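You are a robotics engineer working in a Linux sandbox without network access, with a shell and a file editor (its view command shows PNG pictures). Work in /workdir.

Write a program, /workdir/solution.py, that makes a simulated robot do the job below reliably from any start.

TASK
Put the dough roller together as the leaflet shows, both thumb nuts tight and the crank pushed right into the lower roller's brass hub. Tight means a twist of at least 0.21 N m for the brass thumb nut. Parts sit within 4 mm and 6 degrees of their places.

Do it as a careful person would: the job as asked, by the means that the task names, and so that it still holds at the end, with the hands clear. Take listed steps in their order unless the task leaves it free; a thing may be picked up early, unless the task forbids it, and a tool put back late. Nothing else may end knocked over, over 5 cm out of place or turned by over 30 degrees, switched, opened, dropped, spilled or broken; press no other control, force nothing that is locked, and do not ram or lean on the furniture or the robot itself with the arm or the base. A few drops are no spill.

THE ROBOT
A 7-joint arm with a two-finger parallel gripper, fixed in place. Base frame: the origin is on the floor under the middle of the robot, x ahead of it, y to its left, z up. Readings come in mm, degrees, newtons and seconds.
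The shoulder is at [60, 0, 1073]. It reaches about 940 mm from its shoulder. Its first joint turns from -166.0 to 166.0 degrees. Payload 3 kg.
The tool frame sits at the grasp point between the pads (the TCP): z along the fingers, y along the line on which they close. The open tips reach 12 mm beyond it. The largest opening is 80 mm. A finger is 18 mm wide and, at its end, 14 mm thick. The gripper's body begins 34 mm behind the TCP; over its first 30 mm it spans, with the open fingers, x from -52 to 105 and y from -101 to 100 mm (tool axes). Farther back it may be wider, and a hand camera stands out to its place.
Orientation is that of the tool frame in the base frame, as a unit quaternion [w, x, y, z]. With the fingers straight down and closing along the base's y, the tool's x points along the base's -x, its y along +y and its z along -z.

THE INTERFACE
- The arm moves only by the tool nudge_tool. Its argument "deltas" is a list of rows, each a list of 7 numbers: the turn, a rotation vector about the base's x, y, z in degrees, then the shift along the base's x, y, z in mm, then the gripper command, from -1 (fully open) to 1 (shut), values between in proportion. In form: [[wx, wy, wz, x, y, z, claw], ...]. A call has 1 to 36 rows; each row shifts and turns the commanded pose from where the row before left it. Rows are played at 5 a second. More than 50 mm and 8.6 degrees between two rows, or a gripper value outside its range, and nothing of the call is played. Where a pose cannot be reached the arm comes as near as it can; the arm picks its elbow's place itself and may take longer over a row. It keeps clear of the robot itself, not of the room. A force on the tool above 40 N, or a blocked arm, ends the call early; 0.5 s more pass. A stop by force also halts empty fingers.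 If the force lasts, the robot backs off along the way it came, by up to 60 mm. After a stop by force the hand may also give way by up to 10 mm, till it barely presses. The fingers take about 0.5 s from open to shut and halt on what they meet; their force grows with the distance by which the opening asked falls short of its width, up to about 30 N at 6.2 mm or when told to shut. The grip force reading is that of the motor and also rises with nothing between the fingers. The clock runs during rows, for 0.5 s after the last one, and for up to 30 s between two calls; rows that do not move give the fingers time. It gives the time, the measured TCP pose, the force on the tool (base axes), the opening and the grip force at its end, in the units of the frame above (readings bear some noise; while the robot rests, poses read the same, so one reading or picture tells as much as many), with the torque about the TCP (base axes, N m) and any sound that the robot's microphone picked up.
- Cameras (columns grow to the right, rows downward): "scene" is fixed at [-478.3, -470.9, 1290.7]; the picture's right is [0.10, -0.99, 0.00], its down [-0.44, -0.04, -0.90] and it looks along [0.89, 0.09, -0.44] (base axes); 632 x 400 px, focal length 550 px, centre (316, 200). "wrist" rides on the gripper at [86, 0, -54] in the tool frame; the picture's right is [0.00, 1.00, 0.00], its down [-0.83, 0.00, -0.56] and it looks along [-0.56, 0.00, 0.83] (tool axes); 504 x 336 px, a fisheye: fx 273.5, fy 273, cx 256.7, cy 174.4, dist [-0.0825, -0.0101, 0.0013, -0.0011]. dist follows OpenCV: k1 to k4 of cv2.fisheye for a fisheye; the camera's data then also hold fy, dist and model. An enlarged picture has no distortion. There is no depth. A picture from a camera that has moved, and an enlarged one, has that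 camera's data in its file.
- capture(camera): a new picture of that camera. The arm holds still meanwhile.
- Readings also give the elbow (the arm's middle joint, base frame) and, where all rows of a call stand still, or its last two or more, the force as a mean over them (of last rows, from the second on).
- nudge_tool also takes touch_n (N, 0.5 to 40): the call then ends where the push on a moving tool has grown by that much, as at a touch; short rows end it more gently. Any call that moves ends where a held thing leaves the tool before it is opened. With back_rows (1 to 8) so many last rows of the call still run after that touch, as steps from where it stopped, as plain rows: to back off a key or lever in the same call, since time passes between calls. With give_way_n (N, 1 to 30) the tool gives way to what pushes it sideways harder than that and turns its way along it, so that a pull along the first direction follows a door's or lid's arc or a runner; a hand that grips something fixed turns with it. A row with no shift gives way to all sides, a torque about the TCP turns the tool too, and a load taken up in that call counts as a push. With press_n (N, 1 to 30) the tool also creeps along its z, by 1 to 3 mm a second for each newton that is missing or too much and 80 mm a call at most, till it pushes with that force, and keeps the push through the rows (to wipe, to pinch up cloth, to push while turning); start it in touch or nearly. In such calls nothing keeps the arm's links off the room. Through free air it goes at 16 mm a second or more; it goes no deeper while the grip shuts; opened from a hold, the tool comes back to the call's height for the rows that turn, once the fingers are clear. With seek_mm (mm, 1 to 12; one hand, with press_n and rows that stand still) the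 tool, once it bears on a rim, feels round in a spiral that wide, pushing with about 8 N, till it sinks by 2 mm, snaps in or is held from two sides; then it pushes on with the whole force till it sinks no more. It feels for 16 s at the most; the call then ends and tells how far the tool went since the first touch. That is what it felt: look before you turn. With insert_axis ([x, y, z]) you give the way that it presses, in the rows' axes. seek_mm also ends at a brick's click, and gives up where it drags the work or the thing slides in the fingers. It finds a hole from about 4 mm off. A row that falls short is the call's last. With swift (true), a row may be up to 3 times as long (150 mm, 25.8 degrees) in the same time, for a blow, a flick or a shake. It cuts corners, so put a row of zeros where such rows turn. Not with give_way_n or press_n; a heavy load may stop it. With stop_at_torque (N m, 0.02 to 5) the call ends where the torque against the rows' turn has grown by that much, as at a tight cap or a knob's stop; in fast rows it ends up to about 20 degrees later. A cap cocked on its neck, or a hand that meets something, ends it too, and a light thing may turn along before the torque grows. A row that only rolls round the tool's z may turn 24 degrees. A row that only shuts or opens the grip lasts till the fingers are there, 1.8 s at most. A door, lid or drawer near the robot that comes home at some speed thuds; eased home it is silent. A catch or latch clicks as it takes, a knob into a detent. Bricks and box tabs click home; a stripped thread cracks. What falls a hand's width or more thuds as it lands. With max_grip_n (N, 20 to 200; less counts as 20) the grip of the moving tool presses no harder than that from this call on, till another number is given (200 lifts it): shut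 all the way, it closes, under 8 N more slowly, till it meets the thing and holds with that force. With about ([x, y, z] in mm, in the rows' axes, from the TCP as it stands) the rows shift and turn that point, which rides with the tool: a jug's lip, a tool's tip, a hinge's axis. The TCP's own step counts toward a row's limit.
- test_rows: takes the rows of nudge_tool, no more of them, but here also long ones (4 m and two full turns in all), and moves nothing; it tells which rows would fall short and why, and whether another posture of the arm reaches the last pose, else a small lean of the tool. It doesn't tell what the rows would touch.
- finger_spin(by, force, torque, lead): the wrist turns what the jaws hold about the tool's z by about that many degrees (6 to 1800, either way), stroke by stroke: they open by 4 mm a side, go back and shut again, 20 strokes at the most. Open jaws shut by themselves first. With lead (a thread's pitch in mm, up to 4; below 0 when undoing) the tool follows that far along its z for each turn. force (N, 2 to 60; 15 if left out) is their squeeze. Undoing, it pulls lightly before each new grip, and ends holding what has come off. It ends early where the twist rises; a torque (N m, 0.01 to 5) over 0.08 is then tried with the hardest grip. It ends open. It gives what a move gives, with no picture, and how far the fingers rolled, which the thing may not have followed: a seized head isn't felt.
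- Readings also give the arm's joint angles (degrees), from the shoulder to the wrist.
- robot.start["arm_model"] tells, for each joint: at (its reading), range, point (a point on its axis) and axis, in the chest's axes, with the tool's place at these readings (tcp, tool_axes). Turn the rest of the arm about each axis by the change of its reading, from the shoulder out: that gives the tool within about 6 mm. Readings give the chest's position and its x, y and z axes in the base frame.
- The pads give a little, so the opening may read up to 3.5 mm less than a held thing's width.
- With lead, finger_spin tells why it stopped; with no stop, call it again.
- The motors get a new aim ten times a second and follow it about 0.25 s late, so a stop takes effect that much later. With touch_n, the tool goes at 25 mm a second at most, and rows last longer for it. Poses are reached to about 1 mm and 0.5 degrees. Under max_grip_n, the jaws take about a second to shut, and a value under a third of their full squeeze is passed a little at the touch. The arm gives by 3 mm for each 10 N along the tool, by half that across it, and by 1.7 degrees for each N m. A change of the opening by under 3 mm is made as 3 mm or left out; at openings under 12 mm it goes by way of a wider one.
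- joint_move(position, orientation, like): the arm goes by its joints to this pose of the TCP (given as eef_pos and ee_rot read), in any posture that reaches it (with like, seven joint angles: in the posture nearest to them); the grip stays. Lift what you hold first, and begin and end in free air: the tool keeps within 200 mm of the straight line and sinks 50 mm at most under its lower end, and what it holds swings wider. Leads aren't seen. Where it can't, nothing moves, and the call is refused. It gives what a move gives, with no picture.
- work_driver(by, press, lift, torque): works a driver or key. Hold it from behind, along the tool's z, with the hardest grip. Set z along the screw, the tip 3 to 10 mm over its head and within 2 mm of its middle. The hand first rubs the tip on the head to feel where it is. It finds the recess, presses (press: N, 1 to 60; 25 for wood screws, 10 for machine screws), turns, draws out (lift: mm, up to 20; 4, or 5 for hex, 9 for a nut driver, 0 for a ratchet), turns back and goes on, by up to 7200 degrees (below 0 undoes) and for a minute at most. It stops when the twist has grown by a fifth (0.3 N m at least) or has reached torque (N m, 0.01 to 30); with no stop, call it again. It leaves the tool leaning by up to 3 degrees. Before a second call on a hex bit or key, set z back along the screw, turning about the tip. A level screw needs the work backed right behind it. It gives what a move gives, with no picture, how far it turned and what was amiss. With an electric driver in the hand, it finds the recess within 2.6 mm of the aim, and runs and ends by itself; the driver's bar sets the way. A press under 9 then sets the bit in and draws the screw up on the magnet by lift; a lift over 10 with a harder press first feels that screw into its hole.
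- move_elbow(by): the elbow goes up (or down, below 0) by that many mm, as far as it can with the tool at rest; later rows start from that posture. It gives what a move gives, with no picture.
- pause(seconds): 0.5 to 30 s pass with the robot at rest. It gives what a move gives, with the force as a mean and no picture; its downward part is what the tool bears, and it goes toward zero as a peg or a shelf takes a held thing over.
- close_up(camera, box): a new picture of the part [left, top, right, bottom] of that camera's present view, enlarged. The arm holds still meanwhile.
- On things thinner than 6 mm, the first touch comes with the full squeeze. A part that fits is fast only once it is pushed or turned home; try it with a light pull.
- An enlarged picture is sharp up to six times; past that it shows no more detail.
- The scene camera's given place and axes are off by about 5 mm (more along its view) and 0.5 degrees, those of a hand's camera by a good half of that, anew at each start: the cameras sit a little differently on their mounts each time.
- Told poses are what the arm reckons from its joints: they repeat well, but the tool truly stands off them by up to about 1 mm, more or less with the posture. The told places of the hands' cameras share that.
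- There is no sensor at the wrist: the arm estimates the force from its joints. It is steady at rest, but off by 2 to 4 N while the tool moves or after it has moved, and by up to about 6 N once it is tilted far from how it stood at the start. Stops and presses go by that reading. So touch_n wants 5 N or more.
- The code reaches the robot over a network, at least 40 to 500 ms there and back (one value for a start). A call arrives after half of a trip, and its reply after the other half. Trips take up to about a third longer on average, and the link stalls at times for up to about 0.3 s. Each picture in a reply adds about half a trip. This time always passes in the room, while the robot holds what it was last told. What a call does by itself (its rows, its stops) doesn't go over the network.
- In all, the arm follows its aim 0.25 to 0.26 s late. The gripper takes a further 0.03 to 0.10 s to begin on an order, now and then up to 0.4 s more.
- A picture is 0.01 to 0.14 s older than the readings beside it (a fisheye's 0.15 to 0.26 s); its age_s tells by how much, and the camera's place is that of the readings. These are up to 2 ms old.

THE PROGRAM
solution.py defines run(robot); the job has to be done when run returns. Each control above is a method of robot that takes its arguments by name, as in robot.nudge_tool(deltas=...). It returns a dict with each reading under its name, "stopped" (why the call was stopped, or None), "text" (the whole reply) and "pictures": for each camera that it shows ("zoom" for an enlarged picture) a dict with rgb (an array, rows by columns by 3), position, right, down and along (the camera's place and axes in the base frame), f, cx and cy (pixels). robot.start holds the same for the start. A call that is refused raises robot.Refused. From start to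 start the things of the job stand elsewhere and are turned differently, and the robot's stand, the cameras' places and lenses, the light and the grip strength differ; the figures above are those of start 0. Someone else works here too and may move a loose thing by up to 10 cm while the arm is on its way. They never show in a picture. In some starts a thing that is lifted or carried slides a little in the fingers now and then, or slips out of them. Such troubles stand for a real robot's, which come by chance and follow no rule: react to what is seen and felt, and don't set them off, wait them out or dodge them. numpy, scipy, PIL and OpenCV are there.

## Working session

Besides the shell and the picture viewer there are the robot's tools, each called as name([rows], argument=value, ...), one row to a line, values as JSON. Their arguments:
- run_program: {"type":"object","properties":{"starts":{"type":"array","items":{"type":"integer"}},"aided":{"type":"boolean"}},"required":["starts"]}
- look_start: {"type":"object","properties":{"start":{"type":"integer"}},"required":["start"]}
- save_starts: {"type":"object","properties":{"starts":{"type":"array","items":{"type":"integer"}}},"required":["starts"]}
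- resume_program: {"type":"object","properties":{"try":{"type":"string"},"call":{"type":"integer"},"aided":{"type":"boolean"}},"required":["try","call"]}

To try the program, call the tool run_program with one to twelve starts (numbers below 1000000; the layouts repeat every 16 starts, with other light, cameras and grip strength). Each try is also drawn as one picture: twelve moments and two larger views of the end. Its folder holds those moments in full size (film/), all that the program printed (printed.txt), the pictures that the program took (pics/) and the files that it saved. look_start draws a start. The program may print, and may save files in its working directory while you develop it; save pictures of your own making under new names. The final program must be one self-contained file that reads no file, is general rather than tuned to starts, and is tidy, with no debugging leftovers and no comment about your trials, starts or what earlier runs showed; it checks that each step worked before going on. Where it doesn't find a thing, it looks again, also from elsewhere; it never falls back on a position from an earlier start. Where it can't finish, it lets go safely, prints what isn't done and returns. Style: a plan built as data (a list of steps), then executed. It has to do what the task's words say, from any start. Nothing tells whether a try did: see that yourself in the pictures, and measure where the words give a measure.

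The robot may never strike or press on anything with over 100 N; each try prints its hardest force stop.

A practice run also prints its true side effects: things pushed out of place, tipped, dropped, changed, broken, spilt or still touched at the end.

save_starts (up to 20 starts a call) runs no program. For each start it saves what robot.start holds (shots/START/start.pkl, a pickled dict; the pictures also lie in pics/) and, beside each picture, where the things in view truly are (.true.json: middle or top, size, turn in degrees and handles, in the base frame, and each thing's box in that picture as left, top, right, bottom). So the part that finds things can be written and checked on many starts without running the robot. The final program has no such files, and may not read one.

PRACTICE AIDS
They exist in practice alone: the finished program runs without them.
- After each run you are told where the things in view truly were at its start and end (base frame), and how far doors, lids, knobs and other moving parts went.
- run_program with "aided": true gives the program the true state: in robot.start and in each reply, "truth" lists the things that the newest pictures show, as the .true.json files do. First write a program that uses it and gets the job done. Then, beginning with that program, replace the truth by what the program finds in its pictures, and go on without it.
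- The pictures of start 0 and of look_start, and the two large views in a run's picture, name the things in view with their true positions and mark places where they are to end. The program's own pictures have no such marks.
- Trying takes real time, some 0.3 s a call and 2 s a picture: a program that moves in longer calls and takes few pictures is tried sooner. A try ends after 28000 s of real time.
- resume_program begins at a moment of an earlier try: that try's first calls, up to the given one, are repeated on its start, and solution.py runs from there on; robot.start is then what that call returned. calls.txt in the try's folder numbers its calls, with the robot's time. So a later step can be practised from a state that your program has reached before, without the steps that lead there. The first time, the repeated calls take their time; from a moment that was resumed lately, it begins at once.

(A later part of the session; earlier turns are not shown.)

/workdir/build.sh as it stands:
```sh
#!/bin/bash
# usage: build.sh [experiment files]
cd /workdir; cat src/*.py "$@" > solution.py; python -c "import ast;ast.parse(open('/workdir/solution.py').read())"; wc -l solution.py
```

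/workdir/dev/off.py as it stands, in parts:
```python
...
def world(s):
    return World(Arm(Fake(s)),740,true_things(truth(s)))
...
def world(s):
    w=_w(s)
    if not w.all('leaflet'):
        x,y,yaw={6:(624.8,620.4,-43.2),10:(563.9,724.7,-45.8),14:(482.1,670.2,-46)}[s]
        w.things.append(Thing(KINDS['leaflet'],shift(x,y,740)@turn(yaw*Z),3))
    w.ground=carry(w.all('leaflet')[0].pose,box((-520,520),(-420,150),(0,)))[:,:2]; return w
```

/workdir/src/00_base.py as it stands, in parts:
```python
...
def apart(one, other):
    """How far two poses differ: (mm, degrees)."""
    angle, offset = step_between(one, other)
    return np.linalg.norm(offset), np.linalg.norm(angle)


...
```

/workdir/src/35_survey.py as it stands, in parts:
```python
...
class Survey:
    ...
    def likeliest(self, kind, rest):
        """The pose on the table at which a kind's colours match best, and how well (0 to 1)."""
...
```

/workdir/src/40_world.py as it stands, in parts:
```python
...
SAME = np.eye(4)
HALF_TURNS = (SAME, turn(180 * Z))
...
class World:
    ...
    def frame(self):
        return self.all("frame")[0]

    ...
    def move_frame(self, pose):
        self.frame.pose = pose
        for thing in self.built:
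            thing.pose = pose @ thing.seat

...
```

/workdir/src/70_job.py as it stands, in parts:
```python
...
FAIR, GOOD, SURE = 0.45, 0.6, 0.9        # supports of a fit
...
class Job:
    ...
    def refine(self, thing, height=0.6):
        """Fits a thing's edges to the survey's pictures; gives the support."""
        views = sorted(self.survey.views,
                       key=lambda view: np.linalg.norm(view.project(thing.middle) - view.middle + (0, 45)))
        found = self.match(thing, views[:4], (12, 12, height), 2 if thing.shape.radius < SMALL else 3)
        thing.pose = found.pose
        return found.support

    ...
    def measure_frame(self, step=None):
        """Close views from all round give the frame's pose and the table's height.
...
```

```bash
cd /workdir && cat src/70_job.py src/80_run.py
```

```text
# ---------------------------------------------------------------- carrying out the steps

FAIR, GOOD, SURE = 0.45, 0.6, 0.9        # supports of a fit
TOUCH = 7.0
DITHER = ((0, 0), (0, 0), (1.2, 0), (-1.2, 0), (0, 1.2), (0, -1.2))
THREAD = 1.25                            # the studs' pitch
SNUG, TIGHT = 0.08, 0.3                  # N m
SOCKET_ROLLS = (-11, 11, -34, 34)


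def best_of(fits):
    return max(fits, key=lambda one: one.support)


class Job:
    def __init__(self, robot):
        self.robot = robot
        self.arm = Arm(robot)
        self.world = World(self.arm, self.arm.shoulder[2] - TABLE_DEPTH, [])
        self.survey = None
        self.held = None                 # the thing in the hand
        self.grasp = None                # and how it is held

    # ------------------------------------------------------------ moving

    def move(self, *goals, **options):
        """Plays a move and tells whether it was stopped. The loss of a held part is trouble."""
        stopped = self.arm.go(*goals, **options)
        if self.held and ("left the tool" in (stopped or "") or self.arm.gap < 0.75 * self.grasp.width - 0.6):
            lost, self.held = self.held, None
            raise Trouble(f"the {lost.kind.name} slipped out of the fingers")
        return bool(stopped)

    def travel(self, goal):
        for _ in range(3):
            load = (self.held.shape, inverse(self.grasp.pose)) if self.held else None
            if self.move(*self.world.route(goal, load), goal, goal):
                raise Trouble("the arm was stopped on its way")
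            if max(apart(self.arm.pose, goal)) < 2:
                return
        raise Trouble("the arm falls short of a pose")

    def set_jaws(self, width):
        """Opens or shuts the empty jaws, first rising till they have room for it."""
        arm = self.arm
        if abs(arm.gap - width) > 2:
            for _ in range(10):
                if min(self.world.hand_room(arm.aim, gap) for gap in np.linspace(arm.gap, width, 4)[1:]) > 5:
                    break
                self.move(shift(z=20) @ arm.aim, mm=15)
        arm.open_to(width)

    def view_of(self, points, yaw, pitch, distance, but=None, swing=180):
        self.travel(self.world.viewpoint(points, yaw, pitch, distance, but, swing))
        return self.arm.look(points)

    def bearing(self, place):
        return heading(place - self.arm.shoulder)

    # ------------------------------------------------------------ finding

    def wide_views(self, stations):
        """Pictures of the table from above. A station is (bearing, radius); the far ones look back."""
        views = []
        self.set_jaws(OPEN)
        for bearing, radius in stations:
            far = radius > 600
            target = carry(turn(bearing * Z), radius * X) + (*self.arm.shoulder[:2], self.world.table)
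            tool = aimed(target, bearing + 180 * far, 30 if far else 22, 410)
            if self.world.spare(tool) > 2:
                self.travel(tool)
                views.append(self.arm.look())
        return views

    def look_round(self, bearing, offset=0):
        near, far = ([(bearing + side + offset, radius - 4 * offset) for side in sides]
                     for radius, sides in ((480, (-48, -16, 14, 42)), (700, (33, 11, -11, -33))))
        stations = near[::-1] + far[::-1] if self.bearing(self.arm.pose[:3, 3]) > bearing else near + far
        return self.wide_views(stations)

    def match(self, thing, views, spans, step):
        """Fits a thing near its pose. A small one that fits badly is also tried in its other rests."""
        kind, others, small = thing.kind, self.world.near(thing.middle, thing), thing.shape.radius < SMALL
        shape = kind.seen(thing.pose) if small or step < 2 else kind.shape
        fits = [locate(shape, thing.pose, views, (*spans, 0.2, 0.2, 90 if small else 8), others, step=step)]
        if small and fits[0].support < SURE and not thing.stray:
            for rest in kind.rests:
                pose = shift(*(thing.middle - carry(rest, kind.shape.middle))[:2], self.world.table) @ rest
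                fits.append(locate(kind.seen(pose), pose, views, (18, 18, 0.6, 0.2, 0.2, 180), others, step=2))
        return best_of(fits)

    def refine(self, thing, height=0.6):
        """Fits a thing's edges to the survey's pictures; gives the support."""
        views = sorted(self.survey.views,
                       key=lambda view: np.linalg.norm(view.project(thing.middle) - view.middle + (0, 45)))
        found = self.match(thing, views[:4], (12, 12, height), 2 if thing.shape.radius < SMALL else 3)
        thing.pose = found.pose
        return found.support

    def detect(self, kind, height=0.6):
        """Finds one more thing of a kind in the survey's pictures, or None."""
        rests = kind.rests[:1] if kind.shape.radius < SMALL else kind.rests
        score, pose = max((self.survey.likeliest(kind, rest) for rest in rests), key=lambda pair: pair[0])
        if score < 0.4:
            return None
        thing = Thing(kind, pose, {"leaflet": 8.0, "cradle": 4.0}.get(kind.name, 2.5))
        if "roller" in kind.name and any(np.linalg.norm(cradle.middle - thing.middle) < 60
                                         for cradle in self.world.all("cradle")):
            thing.pose = shift(z=CRADLE_LIFT) @ pose
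        support = self.refine(thing, height)
        self.survey.blank(thing)
        return thing if support > 0.3 else None

    def find_frame(self, step):
        arm, world = self.arm, self.world
        scene = self.robot.start["pictures"]["scene"]
        eye, along = np.array(scene["position"]), np.array(scene["along"])
        first = self.bearing(eye + along * (world.table - eye[2]) / along[2])
        world.things, views = [], []
        for side in (0, 40, -40, 80, -80, 120, -120):
            views += self.wide_views([(np.clip(first + side, -150, 150), 580)])
            score, pose = Survey(views, world.table, arm.shoulder).likeliest(KINDS["frame"], SAME)
            if score > 0.5:
                break
        self.survey = Survey(views + self.look_round(self.bearing(pose[:3, 3])), world.table, arm.shoulder)
        for name, height in (("frame", 15), ("leaflet", 0.6)):
            thing = self.detect(KINDS[name], height)
            if thing is None:
                raise Trouble(f"the {name} is not to be seen")
            world.things.append(thing)
            world.table = self.survey.table = world.frame.pose[2, 3]

    def measure_frame(self, step=None):
        """Close views from all round give the frame's pose and the table's height.

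        While the frame is bare they also give the camera's true place.
        """
        world, frame = self.world, self.world.frame
        bearing, built = self.bearing(frame.middle), [(thing.shape, thing.pose) for thing in world.built]
        tops = [box((-20, 20), (-45, 45), (120, STUD_TOP)) + side * SLOT_X * X for side in BOTH]
        wishes = ((FRAME.corners, -70, 5, 300), (FRAME.corners, 0, 15, 330), (tops[0], 0, 0, 150),
                  (FRAME.corners, 70, 5, 300), (tops[1], 90, 10, 155), (FRAME.corners, 160, 25, 300))
        self.set_jaws(OPEN)
        views = [self.view_of(carry(frame.pose, points), bearing + side, pitch, distance, frame)
                 for points, side, pitch, distance in wishes if not built or distance > 200]
        found = locate(FRAME, frame.pose, views, (14, 14, 2 if built else 14, 0, 0, 3), built, step=2.5, tries=1)
        for _ in range(2):
            found = fit(FRAME, found.pose, views, (5, 5, 3, 0.05, 0.05, 3), (5, 4, 3, 2, 1.2, 0.8, 0.6), built,
                        mend_slack=None if built else (3, 3, 4, 0.4, 0.4, 0.4))
        if found.support < GOOD:
            raise Trouble("the frame does not show clearly")
        world.move_frame(found.pose)
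        frame.doubt = 0.3
        if not built:
            leaflet, = world.all("leaflet")
            world.table = self.survey.table = leaflet.pose[2, 3] = found.pose[2, 3]
            leaflet.doubt = 3.0
            self.refine(leaflet)

    def find_parts(self, step=None):
        world = self.world
        world.ground = self.survey.ground
        for kind in KINDS.values():
            for _ in range(kind.count - len(world.all(kind.name)) + 1):
                thing = self.detect(kind) if len(world.all(kind.name)) < kind.count else None
                world.things += [thing] if thing else []

    def look_again(self, offset):
        """A new survey of the frame and of all that lies on the table."""
        world, frame = self.world, self.world.frame
        self.survey = Survey(self.look_round(self.bearing(frame.middle), offset), world.table, self.arm.shoulder)
        world.things = [thing for thing in world.things if thing.seat is not None or thing.kind.name in FIXTURES]
        if self.refine(replace(frame)) < FAIR:
            pose = self.survey.likeliest(frame.kind, SAME)[1]
            world.move_frame(min((pose @ twin for twin in HALF_TURNS), key=lambda one: apart(one, frame.pose)[1]))
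            self.refine(frame)
            world.move_frame(frame.pose)
        self.measure_frame()
        for thing in world.things:
            self.survey.blank(thing)
        self.find_parts()

    def choose_side(self, step):
        """Makes +x the crank's end: the right one as seen from the lettering, unless the hand has no room there."""
        world, frame = self.world, self.world.frame
        if carry(inverse(frame.pose), self.arm.shoulder)[1] > 0:
            frame.pose = frame.pose @ HALF_TURNS[1]
        face = carry(frame.pose, dots((-95, 95), (-75, -75), (7, 13), (381, 1, 7)))
        view = self.view_of(face[::50], heading(frame.pose[:3, 1]), 0, 250, frame, 40)
        line = cv2.remap(view.image, view.project(face).reshape(381, 7, 2).astype(np.float32), None, cv2.INTER_LINEAR)
        line = np.log(line.mean((1, 2)) + 0.01)[None]
        grain = abs(cv2.GaussianBlur(line, (0, 0), 1.5) - cv2.GaussianBlur(line, (0, 0), 8))[0]
        lettered = np.median(grain[110:270]) > 2.5 * np.median(np.r_[grain[:90], grain[-90:]])
        if not lettered:
            frame.pose = frame.pose @ HALF_TURNS[1]
        if not any(world.crank_fits(roll) for roll in SOCKET_ROLLS):
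            frame.pose = frame.pose @ HALF_TURNS[1]

    # ------------------------------------------------------------ taking and putting down

    def sight(self, thing):
        """Measures a loose thing in a close view; tells whether it lay about where it was thought to."""
        view = self.arm.look(carry(thing.pose, thing.shape.corners), 14)
        found = self.match(thing, [view], (9, 9, 0.6), 1)
        if found.support < (GOOD if thing.shape.radius < SMALL else FAIR):
            thing.stray = False
            raise Trouble(f"the {thing.kind.name} is not where it was")
        pose = min((found.pose @ spin for spin in thing.kind.spins), key=lambda one: apart(one, thing.pose)[1])
        distance, angle = apart(pose, thing.pose)
        thing.pose, thing.doubt = pose, 1.0
        return distance < 6 and angle < 12

    def take(self, thing, grasp, opening):
        """Picks a thing up; tells False if a closer look calls for another plan."""
        arm, world = self.arm, self.world
        self.set_jaws(opening)
        self.travel(world.above(thing.pose @ grasp.pose))
        if not self.sight(thing) or not world.taking(thing, grasp):
            return False
        tool = thing.pose @ grasp.pose
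        arm.settle(world.above(tool))
        over = arm.aim
        self.move(shift(z=tool[2, 3] - arm.pose[2, 3]) @ over, touch_n=TOUCH, mm=5)
        if arm.pose[2, 3] - tool[2, 3] > 2.5:
            self.move(over, mm=20)
            raise Trouble(f"the fingers met something on their way to the {thing.kind.name}")
        arm.open_to(0)
        if abs(arm.gap - grasp.width) > min(3.0, 0.5 * grasp.width):
            arm.open_to(opening)
            self.move(over, mm=20)
            raise Trouble(f"the fingers did not close on the {thing.kind.name} as they should")
        world.things.remove(thing)
        self.held, self.grasp, thing.stray = thing, grasp, False
        self.move(shift(z=12) @ arm.aim, mm=6)
        self.move(over, mm=20)
        return True

    def check_grasp(self, beside=(), others=()):
        """Measures how the held part sits in the fingers, in a view that also holds the points beside it."""
        part, arm = self.held, self.arm
        view = arm.look(np.vstack([carry(arm.pose @ inverse(self.grasp.pose), part.shape.corners), *beside]), 8)
        found = locate(part.shape, view.tool @ inverse(self.grasp.pose), [view], part.kind.play, others, view.tool)
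        if found.support < FAIR:
            raise Trouble(f"the {part.kind.name} does not sit in the fingers as it did")
        self.grasp = replace(self.grasp, pose=inverse(found.pose) @ view.tool)
        return view

    def let_go(self, slack, rise):
        part, self.held = self.held, None
        part.pose = self.arm.pose @ inverse(self.grasp.pose)
        self.world.things.append(part)
        self.arm.open_to(self.grasp.width + slack)
        jaws = self.arm.pose[:3, 1]
        self.move(shift(*(rise * unit(Z - jaws[2] * jaws))) @ self.arm.aim, mm=15)

    def put_down(self):
        """Sets the held part down on a free spot of the table, or else where it was taken from."""
        world, part = self.world, self.held
        pose = world.spot(part, self.grasp)
        pose = part.pose if pose is None else pose
        tool = pose @ self.grasp.pose
        over = world.above(tool)
        self.travel(shift(z=25) @ over)
        self.move(shift(z=25) @ tool, mm=20)
        self.move(shift(z=-8) @ tool, touch_n=TOUCH, mm=3)
        self.let_go(12, over[2, 3] - self.arm.pose[2, 3])
        part.pose, part.doubt = pose, 3.0

    def fetch(self, step):
        """Takes a part for a step, first standing it up or moving it or its neighbours if need be."""
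        for _ in range(12):
            if not self.world.loose(step.part):
                raise Trouble(f"no {step.part} is to be seen")
            choice = self.world.choose(step)
            if choice and self.take(*choice):
                return
            if not choice:
                choice = self.world.choose_aside(step)
                if not choice:
                    break
                if self.take(*choice):
                    self.put_down()
        raise Trouble(f"the hand can't get at the {step.part}")

    # ------------------------------------------------------------ fitting

    def line_up(self, step):
        """Brings the held part before its seat and measures both; gives the frame's pose and the placing."""
        world, part, looked = self.world, self.held, None
        frame = world.frame
        for _ in range(4):
            placing = world.placing(step, self.grasp)
            if placing is None:
                raise Trouble(f"the {part.kind.name} can't be fitted the way it is held")
            _, seat, short = placing
            hover = frame.pose @ shift(*(step.hover * np.array(step.way))) @ seat @ self.grasp.pose
            if looked is not None and max(apart(hover, self.arm.pose)) < 8:
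                return looked, seat, short
            self.travel(hover)
            fitted = [(thing.shape, thing.pose) for thing in world.built]
            at_post = 50 < abs(seat[0, 3]) < 95
            top = carry(frame.pose, box((-15, 15), (-40, 40), (125, STUD_TOP)) + seat[0, 3] * X)
            view = self.check_grasp([top] * int(at_post), fitted + [(FRAME, frame.pose)])
            found = fit(FRAME, frame.pose, [view], (1, 1, 0.3, 0.05, 0.05, 0.3), (2, 1.2, 0.8, 0.5),
                        fitted + [(part.shape, view.tool @ inverse(self.grasp.pose))], frame.pose @ seat)
            if found.count > 80 and found.support < 0.3:
                raise Trouble("the frame is not where it was")
            looked = found.pose if at_post and found.count > 80 and found.support > GOOD else frame.pose
        raise Trouble(f"the {part.kind.name} keeps sliding in the fingers")

    def insert(self, step):
        """Moves the held part into its seat, trying a little to each side if it catches."""
        arm = self.arm
        for offset in DITHER:
            frame, seat, short = self.line_up(step)
            way = frame[:3, :3] @ step.way
            sides = [frame[:3, k] for k in range(3) if not step.way[k]]
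            tool = shift(*(offset @ np.array(sides))) @ frame @ seat @ self.grasp.pose
            arm.settle(shift(*(step.hover * way)) @ tool, axes=sides)
            before, left = arm.aim, way @ (arm.pose - tool)[:3, 3] - short
            for force, enough in ((TOUCH, 0.8), (TOUCH + 4, 2.5)):
                self.move(shift(*(-(left + (0.5 if short else step.beyond)) * way)) @ arm.aim, touch_n=force, mm=4)
                left = way @ (arm.pose - tool)[:3, 3] - short
                if left < enough:
                    return seat
            self.move(before, mm=10)
        raise Trouble(f"the {step.part} does not go into its seat")

    def check_seat(self, step, part, seat, spans):
        """Looks for a part about its seat, from more sides if need be; tells whether it sits there.

        If it shows there but is off its seat, it stays known as a stray; if it doesn't show, it is forgotten.
        """
        world, views, turning = self.world, [], spans[3] > 90
        pivot = part.pose if turning else part.pose @ shift(*part.shape.middle)
        points = part.shape.wire[::max(1, len(part.shape.wire) // (12 if turning else 60))]
        points = np.vstack([carry(part.pose @ turn(roll * X), points) for roll in (ROUND if turning else (0,))])
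        yaw = attitude(self.arm.pose)[0]
        for side in (0, 70, -70):
            views.append(self.view_of(points, yaw + side, 0, 120 + 1.3 * part.shape.radius, part, 100 if side else 180))
            found = locate(part.shape, part.pose, views, spans, world.near(part.middle, part), pivot)
            off = inverse(world.frame.pose @ seat) @ found.pose
            roll = turn(turning * heading(off[1:3, 1]) * X)
            miss = np.linalg.norm(carry(off, part.shape.corners) - carry(roll, part.shape.corners), axis=1).max()
            if found.support > (GOOD if len(views) == 3 else 0.75) and miss < 4:
                part.seat, part.pose, part.doubt, part.stray = seat @ roll, world.frame.pose @ seat @ roll, 0.3, False
                return True
        part.pose, part.doubt, part.stray = found.pose, 0.5, True
        if found.support < GOOD:
            world.things.remove(part)
        return False

    def put_in(self, step):
        self.fetch(step)
        part = self.held
        seat = self.insert(step)
        self.let_go(7, 25)
        part.pose, part.doubt = self.world.frame.pose @ seat, 0.3
        if not self.check_seat(step, part, seat, step.spans):
            raise Trouble(f"the {step.part} does not sit in its place")

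    # ------------------------------------------------------------ the thumb nuts

    def measure_nut(self, nut):
        """Looks at a nut on its stud from two sides; gives the tool pose that grips it and its height."""
        world, views = self.world, []
        for side in (70, 0):
            yaw = self.bearing(nut.middle) + side
            self.travel(shift(*nut.pose[:3, 3] + 58 * Z) @ downward(yaw))
            views.append(self.arm.look(carry(nut.pose, NUT.corners), 8))
        found = locate(NUT, nut.pose, views, (5, 5, 6, 0.5, 0.5, 0))
        if found.support < GOOD:
            raise Trouble("a thumb nut does not show on its stud")
        nut.pose = found.pose
        nut.seat = inverse(world.frame.pose) @ found.pose
        return shift(*carry(nut.pose, 15.5 * Z)) @ downward(yaw), nut.seat[2, 3] - NUT_SEAT

    def screw_down(self, nut, torque, lowest):
        """Turns a nut till the twist reaches the torque or the nut that height; tells how far it turned."""
        arm, rolled = self.arm, 0.0
        self.set_jaws(44)
        for _ in range(8):
            tool, height = self.measure_nut(nut)
            if height < lowest + 0.5:
                return rolled
            arm.settle(shift(z=14) @ tool)
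            self.move(shift(z=-14) @ arm.aim, touch_n=TOUCH, mm=5)
            degrees = float(min(360 * (height - lowest) / THREAD, 900))
            reply = arm.note(self.robot.finger_spin(by=degrees, force=15, torque=torque, lead=THREAD))
            arm.open_to(44)
            self.move(shift(z=25) @ arm.aim, mm=15)
            rolled += reply["fingers rolled"]
            if "rose" in (reply["stopped"] or ""):
                if height - THREAD * reply["fingers rolled"] / 360 > 3:
                    raise Trouble("a thumb nut jams before it is down")
                return rolled
        raise Trouble("a thumb nut does not run down its stud")

    def tighten(self, step):
        """Runs one nut down to the plate, then tightens the two in turn till neither gives any more."""
        first, second = self.world.all("thumb nut")
        self.screw_down(first, SNUG, -0.5)
        for visit, nut in enumerate((second, first) * 4):
            if self.screw_down(nut, TIGHT, -8.0) < 45 and visit > 1:
                return
        raise Trouble("the thumb nuts do not get tight")

    # ------------------------------------------------------------ the crank

    def find_socket(self):
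        """The pose of the mouth of the hub's square socket, in the frame's axes."""
        world = self.world
        frame, (roller,) = world.frame.pose, world.all("drive roller")
        mouth = frame @ shift(HUB_END, 0, LOWER_AXLE)
        points = carry(mouth, box((-20, 0), (-12, 12), (-12, 12)))
        self.set_jaws(OPEN)
        views = [self.view_of(points, heading(-frame[:3, 0]) + side, -20, 165, roller, 40) for side in (-20, 20)]
        others = world.near(mouth[:3, 3], roller)
        found = best_of(fit(SOCKET, mouth @ turn(roll * X), views, (2, 1, 1, 10, 0.3, 0.3), others=others)
                        for roll in range(-45, 45, 15))
        if found.support < GOOD:
            raise Trouble("the hub's socket does not show clearly")
        return inverse(frame) @ found.pose

    def turn_socket(self, step):
        """Rolls the drive roller with the finger tips if the crank could not be put in as the socket stands."""
        arm, world = self.arm, self.world
        if all(world.crank_fits(roll) for roll in SOCKET_ROLLS):
            return
        for _ in range(5):
            roll = turn_vector(self.find_socket())[0]
            angle = next((angle for angle in (0, -22.5, 22.5, -45) if world.crank_fits(roll + angle)), 0)
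            if not angle:
                return
            top = world.frame.pose @ shift(z=LOWER_AXLE + BARREL + TIP + 8)
            tool = max((top @ downward(yaw, 10) for yaw in ALONG), key=world.spare)
            stroke = -BARREL * np.radians(angle) * world.frame.pose[:3, 1]
            self.set_jaws(0)
            self.travel(shift(*(40 * Z - stroke / 2)) @ tool)
            self.move(shift(z=-35) @ arm.aim, mm=15)
            self.move(shift(z=-18) @ arm.aim, touch_n=TOUCH, mm=3)
            self.move(shift(*stroke) @ arm.aim, press_n=TOUCH, mm=2)
            self.move(shift(z=45) @ arm.aim, mm=15)
        raise Trouble("the drive roller does not stay turned")

    def put_crank(self, step):
        self.put_in(replace(step, seat=self.find_socket() @ shift(-SOCKET_DEPTH)))

    # ------------------------------------------------------------ the run of a step

    def recover(self, step, offset):
        """Frees the hand and looks anew; tells whether the step's part has turned up in its seat."""
        world = self.world
        if self.held:
            self.put_down()
        if step is PLAN[0] or any(thing.stray for thing in world.things) and not offset:
            return False
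        self.look_again(offset)
        if step.part is None or len(world.all(step.part)) == KINDS[step.part].count:
            return False
        part = Thing(KINDS[step.part], world.frame.pose @ step.seat)
        world.things.append(part)
        return self.check_seat(step, part, step.seat, step.spans)

    def carry_out(self, step):
        """Does a step, trying again after trouble; tells whether it is done."""
        for attempt in range(8):
            try:
                if not (attempt and self.recover(step, (-12, 0, 12)[attempt % 3])):
                    getattr(self, step.action)(step)
                return True
            except (Trouble, self.robot.Refused) as trouble:
                print(f"{step.text}: {trouble}")
        return False

    def withdraw(self):
        """Sets down what is still held and takes the hand away."""
        arm = self.arm
        try:
            if self.held:
                self.put_down()
        except (Trouble, self.robot.Refused) as trouble:
            print(trouble)
        if self.held:
            arm.go(shift(z=self.world.table + TIP - arm.pose[2, 3]) @ arm.aim, touch_n=TOUCH, mm=5)
            self.let_go(12, 25)
        arm.go(*self.world.leg(arm.aim, self.world.table + 320, 80))


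def run(robot):
    job = Job(robot)
    for number, step in enumerate(PLAN):
        if not job.carry_out(step):
            job.withdraw()
            print("Not done:", "; ".join(later.text for later in PLAN[number:]))
            return
    job.withdraw()
    print("The dough roller is put together.")
```

```bash
cd /workdir && cat dev/trace.py dev/short.py dev/rep.py dev/off.py dev/t_topple.py dev/t_plan.py tools/last.sh; ls runs | tail -12
```

```text
# ======== development tracing ========
import sys, time, pickle, json, traceback
np.set_printoptions(precision=1, suppress=True, linewidth=220)
_log = open('log.txt', 'w', buffering=1); _t0 = time.time(); _n = [0]; _job = [None]
def log(*a): print('%4.0f' % (time.time() - _t0), *a, file=_log)
def six(pose): return np.r_[pose[:3, 3], turn_vector(pose)]
_names = {id(s): k.name for k in KINDS.values() for s in (k.shape, *k.lying)}
def draw(view, items, name, others=()):
    im = np.ascontiguousarray(view.rgb[..., ::-1])
    for k, (shape, pose) in enumerate(items):
        pts, _ = view.edges(shape, pose, others, 500)
        for u in view.project(carry(pose, pts)):
            cv2.circle(im, tuple((u * 8).round().astype(int)), 5, ((255, 0, 0), (255, 0, 255))[k % 2], -1, cv2.LINE_AA, 3)
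    _n[0] += 1
    cv2.imwrite('o%03d_%s.jpg' % (_n[0], name.replace(' ', '_')), im); return _n[0]
_locate, _fit, _depth = locate, fit, [0]
def locate(shape, pose, views, spans, others=(), pivot=None, step=1.0, tries=3):
    _depth[0] += 1; f = _locate(shape, pose, views, spans, others, pivot, step, tries); _depth[0] -= 1
    who = sys._getframe(1).f_code.co_name; who = sys._getframe(2).f_code.co_name if who == 'match' else who; name = _names.get(id(shape), 'socket'); pv = shift(*carry(pose, shape.middle)) if pivot is None else pivot
    n = draw(views[0], [(shape, f.pose)], who + '_' + name, others) if who != 'refine' else 0
    log('   ', who, name, 'o%d' % n, 'sup %.2f n %d' % (f.support, f.count), 'd', six(inverse(pv) @ f.pose @ inverse(pose) @ pv), *(('at', carry(f.pose, shape.middle), round(heading(f.pose[:3, 0])), 'up', f.pose[2, :3].round()) if who in ('refine', 'sight') else ()))
    if who != 'refine': pickle.dump((name, pose, spans, [(_names[id(s)], p) for s, p in others], pivot, f.pose, views[0].mend, [v.told for v in views], _job[0].arm.gap), open('o%03d.pkl' % n, 'wb'))
    return f
def fit(shape, pose, views, slack, reaches=(3, 2, 1.2, 0.7, 0.5), others=(), pivot=None, mend_slack=None):
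    f = _fit(shape, pose, views, slack, reaches, others, pivot, mend_slack)
    if not _depth[0]:
        pv = pose if pivot is None else pivot
        log('    fit', _names.get(id(shape), 'socket'), 'sup %.2f n %d' % (f.support, f.count), 'd', six(inverse(pv) @ f.pose @ inverse(pose) @ pv), *(('at', six(f.pose), 'mend', six(views[0].mend)) if mend_slack else ()))
    return f
class Spy:
    def __init__(s, robot): s._r = robot; s.start = robot.start; s.Refused = robot.Refused; s.calls = 0
    def __getattr__(s, name):
        def call(**kw):
            r = getattr(s._r, name)(**kw); s.calls += 1
            heard = [l for l in r['text'].split('\n') if 'heard' in l]
            if name == 'finger_spin': log('    spin #%d' % s.calls, kw, 'rolled', r['fingers rolled'], r['stopped'], r['wrist_torque'], *heard)
            elif r.get('stopped') or heard: log('    stop #%d' % s.calls, (r.get('stopped') or '')[-70:], *heard, r.get('eef_pos'), 'F', r.get('ft_force'), 'gap', r.get('finger_gap'))
            return r
        return call
def _wrap(name, before=None, after=None):
    old = getattr(Job, name)
    def new(self, *a, **k):
        if before: before(self, *a)
        try: r = old(self, *a, **k)
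        except Trouble as e:
            if not getattr(e, 'seen', 0): log('  TROUBLE #%d' % self.robot.calls, name, e); e.seen = 1
            raise
        if after: after(self, r, *a)
        return r
    setattr(Job, name, new)
def _dump(job, step):
    log('STEP #%d' % job.robot.calls, step.text, 't', job.arm.reply['time_s'], 'J', np.round(job.arm.reply['joint angles']).astype(int))
    pickle.dump(dict(mend=job.arm.mend, table=job.world.table, ground=job.world.ground, claw=job.arm.claw, step=step.text, things=[(t.kind.name, t.pose, t.doubt, t.seat) for t in job.world.things]), open('state%d.pkl' % job.robot.calls, 'wb'))
_wrap('carry_out', _dump)
_wrap('take', lambda j, t, g, o: log('  take', t.kind.name, t.middle, 'cost', g.cost, 'open', o, 'lean', round(lean(t.pose @ g.pose))), lambda j, r, *a: log('  took', r, 'gap', j.arm.gap))
_wrap('insert', None, lambda j, r, step: log('  inserted', six(inverse(j.world.frame.pose @ r) @ j.arm.pose @ inverse(j.grasp.pose)), 'F', j.arm.force))
_wrap('choose_side', None, lambda j, r, s: log('  side yaw', heading(j.world.frame.pose[:3, 0])))
for _name in ('put_in', 'put_down', 'look_again', 'find_frame', 'measure_frame', 'tighten', 'put_crank', 'turn_socket'):
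    if hasattr(Job, _name): _wrap(_name, (lambda n: lambda j, *a: n in ('put_down', 'look_again') and log('  ' + n))(_name))
_wrap('find_socket', None, lambda j, r: log('  socket', six(r)))
_wrap('measure_nut', None, lambda j, r, n: log('  nut height %.1f' % r[1], n.seat[:2, 3]))
_init = Job.__init__
def _new_init(self, robot):
    _init(self, robot); _job[0] = self
Job.__init__ = _new_init
_run = run
def run(robot):
    try: _run(Spy(robot))
    except Exception: log(traceback.format_exc()); raise
    log('END')
PLAN[:] = [s for s in PLAN if s.action != 'tighten']
def _no(self, step): pass
Job.put_crank = _no
"""replay helpers: load(run, n) -> dict with view, pose, spans, others, pivot"""
import glob, json, pickle, os, sys, numpy as np
from PIL import Image
exec(''.join(open(f).read() for f in sorted(glob.glob('/workdir/src/*.py'))))
np.set_printoptions(precision=1, suppress=True, linewidth=220)
def pics(run):
    out = []
    for f in sorted(glob.glob('/workdir/runs/%s/pics/*.json' % run), key=lambda s: int(os.path.basename(s).split('_')[0])):
        if 'true' in f: continue
        d = json.load(open(f)); d['file'] = f[:-5] + '.png'; out.append(d)
    return out
def mkview(d, mend, gap=80):
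    d = dict(d); d['rgb'] = np.array(Image.open(d['file']).convert('RGB'))
    v = View(d, mend); v.covers = [(fingers_shape(round(gap)), v.tool)]; v.file = d['file']; return v
_c = {}
def load(run, n):
    name, pose, spans, others, pivot, found, mend, tolds, gap = pickle.load(open('/workdir/runs/%s/o%03d.pkl' % (run, n), 'rb'))
    if run not in _c: _c[run] = pics(run)
    views = []
    for t in tolds:
        ds = [d for d in _c[run] if np.linalg.norm(np.array(d['position']) - t[:3, 3]) < 0.01 and np.linalg.norm(np.array(d['along']) - t[:3, 2]) < 0.002]
        views.append(mkview(ds[0], mend, gap))
    shape = KINDS[name].shape if name in KINDS else SOCKET
    return dict(name=name, shape=shape, pose=pose, spans=spans, others=[(KINDS[k].shape, p) for k, p in others], pivot=pivot, found=found, views=views)
def overlay(view, items, others=()):
    im = np.ascontiguousarray(view.rgb[..., ::-1])
    for k, (shape, pose) in enumerate(items):
        pts, _ = view.edges(shape, pose, others, 500)
        for u in view.project(carry(pose, pts)):
            cv2.circle(im, tuple((u * 8).round().astype(int)), 5, ((255, 0, 0), (255, 0, 255))[k % 2], -1, cv2.LINE_AA, 3)
    return im
def six(pose): return np.r_[pose[:3, 3], turn_vector(pose)]
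class Fake:
    def __init__(s,n): s.start=pickle.load(open(f'/workdir/shots/{n}/start.pkl','rb'))
def state(run, call):
    st=pickle.load(open(f'/workdir/runs/{run}/state{call}.pkl','rb'))
    return World(Arm(Fake(int(run.split('start')[1]) % 16)),st['table'],[Thing(KINDS[n],p,d,se) for n,p,d,se in st['things']],st['ground'])
import sys; sys.path.insert(0,'/workdir')
import json, glob, pickle, time
from solution import *
np.set_printoptions(precision=1, suppress=True, linewidth=200)
NAMES={'dough roller frame':'frame','steel flour pan':'flour pan','cream bearing block':'bearing block','black pressure pad':'pressure pad','green bridge plate':'bridge plate','crank with a red handle':'crank','brass thumb nut':'thumb nut','wooden roller cradle':'cradle'}
OFF={'drive roller':shift(-12.5,0,27.7),'plain roller':shift(0,0,27.7),'crank':shift(-42,-27,8),'leaflet':shift(0,-96.5,0)}
def true_things(T):
    out=[]
    for t in T:
        n=NAMES.get(t['name'],t['name'])
        if n in KINDS: out.append(Thing(KINDS[n], shift(*t['centre'][:2],740)@turn(t['yaw']*Z)@OFF.get(n,SAME), {'frame':.3,'leaflet':3}.get(n,3)))
    return out
def truth(s):
    T=json.load(open(glob.glob(f'/workdir/runs/00[89]_start{s}')[0]+'/truth.json'))
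    for f in glob.glob(f'/workdir/shots/{s}/pics/*.true.json'):
        d=json.load(open(f)); d=d if isinstance(d,list) else d.get('things',[])
        for t in d:
            if not any(u['name']==t['name'] and np.linalg.norm(np.subtract(u['centre'],t['centre']))<5 for u in T): T.append(t)
    return T
class Fake:
    def __init__(s,n): s.start=pickle.load(open(f'/workdir/shots/{n}/start.pkl','rb'))
def world(s):
    return World(Arm(Fake(s)),740,true_things(truth(s)))
_w=world
def world(s):
    w=_w(s)
    if not w.all('leaflet'):
        x,y,yaw={6:(624.8,620.4,-43.2),10:(563.9,724.7,-45.8),14:(482.1,670.2,-46)}[s]
        w.things.append(Thing(KINDS['leaflet'],shift(x,y,740)@turn(yaw*Z),3))
    w.ground=carry(w.all('leaflet')[0].pose,box((-520,520),(-420,150),(0,)))[:,:2]; return w
from off import *
rng=np.random.default_rng(int(sys.argv[1]))
for trial in range(int(sys.argv[2])):
  for name,k in (('bearing block',1),('bearing block',2),('bearing block',3),('pressure pad',1),('pressure pad',2),('thumb nut',1),('thumb nut',2),('crank',1)):
    s=int(rng.integers(16)); w=world(s); kind=KINDS[name]; t=time.time()
    if s==11: w.frame.pose=w.frame.pose@turn(180*Z)
    n=[i for i,st in enumerate(PLAN) if st.part==name][-1]; step=PLAN[n]
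    for st in PLAN[:n]:
        if st.part:
            th=w.loose(st.part)[int(rng.integers(len(w.loose(st.part))))]; th.seat=st.seat; th.pose=w.frame.pose@st.seat; th.doubt=.3
    th=w.loose(name)[0]; p0=th.middle; others=[x for x in w.things if x is not th]
    while True:
        th.pose=shift(*(p0[:2]+rng.normal(0,35,2)),740)@turn(rng.uniform(0,360)*Z)@kind.rests[k]
        if w.room([(kind.shape,th.pose)],others,-FAR)>0: break
    th.doubt=1; out=[]
    for _ in range(6):
        if w.choose(step): out.append('OK'); break
        a=w.choose_aside(step)
        if not a: out.append('STUCK room %.0f'%w.room([(kind.shape,th.pose)],others,-FAR)); break
        x,g,op=a; P=w.spot(x,g); out.append('%s c%.0f up%s'%('' if x is th else x.kind.name,g.cost,P[2,:3].round().astype(int))); x.pose=P
    print(s,name,k,out,'%.0f s'%(time.time()-t),flush=True)
from off import *
def carry_to(w,th,g,op,goal):
    arm=w.arm; tool=th.pose@g.pose; arm.gap=op
    try:
        r1=w.route(w.above(tool)); arm.aim=shift(z=30)@tool; arm.gap=g.width; w.things.remove(th)
        r2=w.route(goal,(th.shape,inverse(g.pose))); arm.aim=shift(z=30)@goal
        info='z1 %.0f z2 %.0f'%(max(p[2,3] for p in r1),max(p[2,3] for p in r2))
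    except Trouble as e: info='TROUBLE '+str(e); arm.aim=arm.home_pose
    if th not in w.things: w.things.append(th)
    return info
for s in map(int,sys.argv[1:]):
    w=world(s); arm=w.arm; t0=time.time(); print('start',s)
    if s in (11,): w.frame.pose=w.frame.pose@turn(180*Z)
    for step in PLAN:
        if not step.part: continue
        t=time.time()
        for _ in range(3):
            c=w.choose(step)
            if c: break
            a=w.choose_aside(step)
            if not a: break
            th,g,op=a; P=w.spot(th,g); print('   aside',th.kind.name,'for',step.text,'cost',g.cost,w.taking(th,g),carry_to(w,th,g,op,w.above(P@g.pose)),'t %.1f'%(time.time()-t)); th.pose=P
        if not c: print('   NONE',step.text); continue
        th,g,op=c; pl=w.placing(step,g); tk=w.taking(th,g); t1=time.time(); tool=th.pose@g.pose
        info=carry_to(w,th,g,op,w.frame.pose@shift(*(step.hover*np.array(step.way)))@pl[1]@g.pose)
        if pl[0]+tk[0]>(21 if 'lower' in step.text else 5) or 'TROU' in info or time.time()-t>4 or len(sys.argv)==2:
            print('   %-28s take %.1f open %.0f lean'%(step.text,tk[0],op),attitude(tool)[1],'place %.1f short %.1f'%(pl[0],pl[2]),info,'t %.1f %.1f'%(t1-t,time.time()-t1))
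        th.seat=pl[1]; th.pose=w.frame.pose@pl[1]; th.doubt=.3
#!/bin/bash
# usage: last.sh cols scale n_overlays n_zooms
cd /workdir; d=$(ls -d runs/*/ | tail -1); cat $d/log.txt | cut -c1-260; rm -f /tmp/a.png
python tools/mont.py /tmp/a.png $1 $2 $(ls $d/o*.jpg 2>/dev/null | tail -$3) $(ls $d/pics/*zoom.png | tail -$4)
021_start17
021_start19
021_start34
022_start11
023_start48
023_start49
023_start50
023_start51
023_start54
023_start59
023_start61
023_start63
```

View /workdir/start0/pics/000_scene.png

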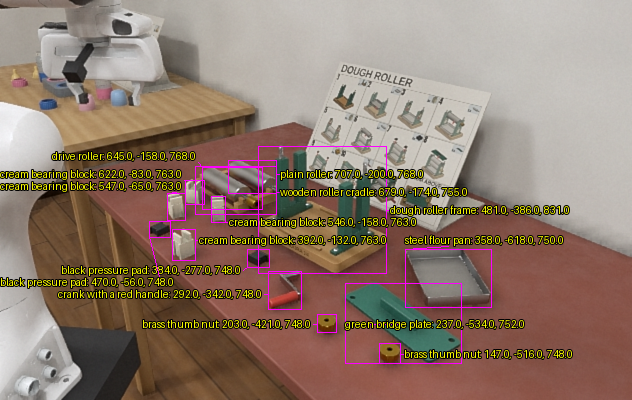

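```bash
cd /workdir && python - <<'EOF'
p='src/70_job.py'; s=open(p).read()
old=s[s.index("        if self.refine(replace(frame)) < FAIR:"):s.index("        self.measure_frame()\n        for thing in world.things:")]
new='''        before = frame.pose
        if self.refine(frame) < FAIR:
            pose = self.survey.likeliest(frame.kind, SAME)[1]
            frame.pose = min((pose @ twin for twin in HALF_TURNS), key=lambda one: apart(one, before)[1])
            world.move_frame(frame.pose)
            self.refine(frame)
        world.move_frame(frame.pose)
'''
s=s.replace(old,new); open(p,'w').write(s)
EOF
./build.sh dev/trace.py
```

```text
1736 solution.py
```

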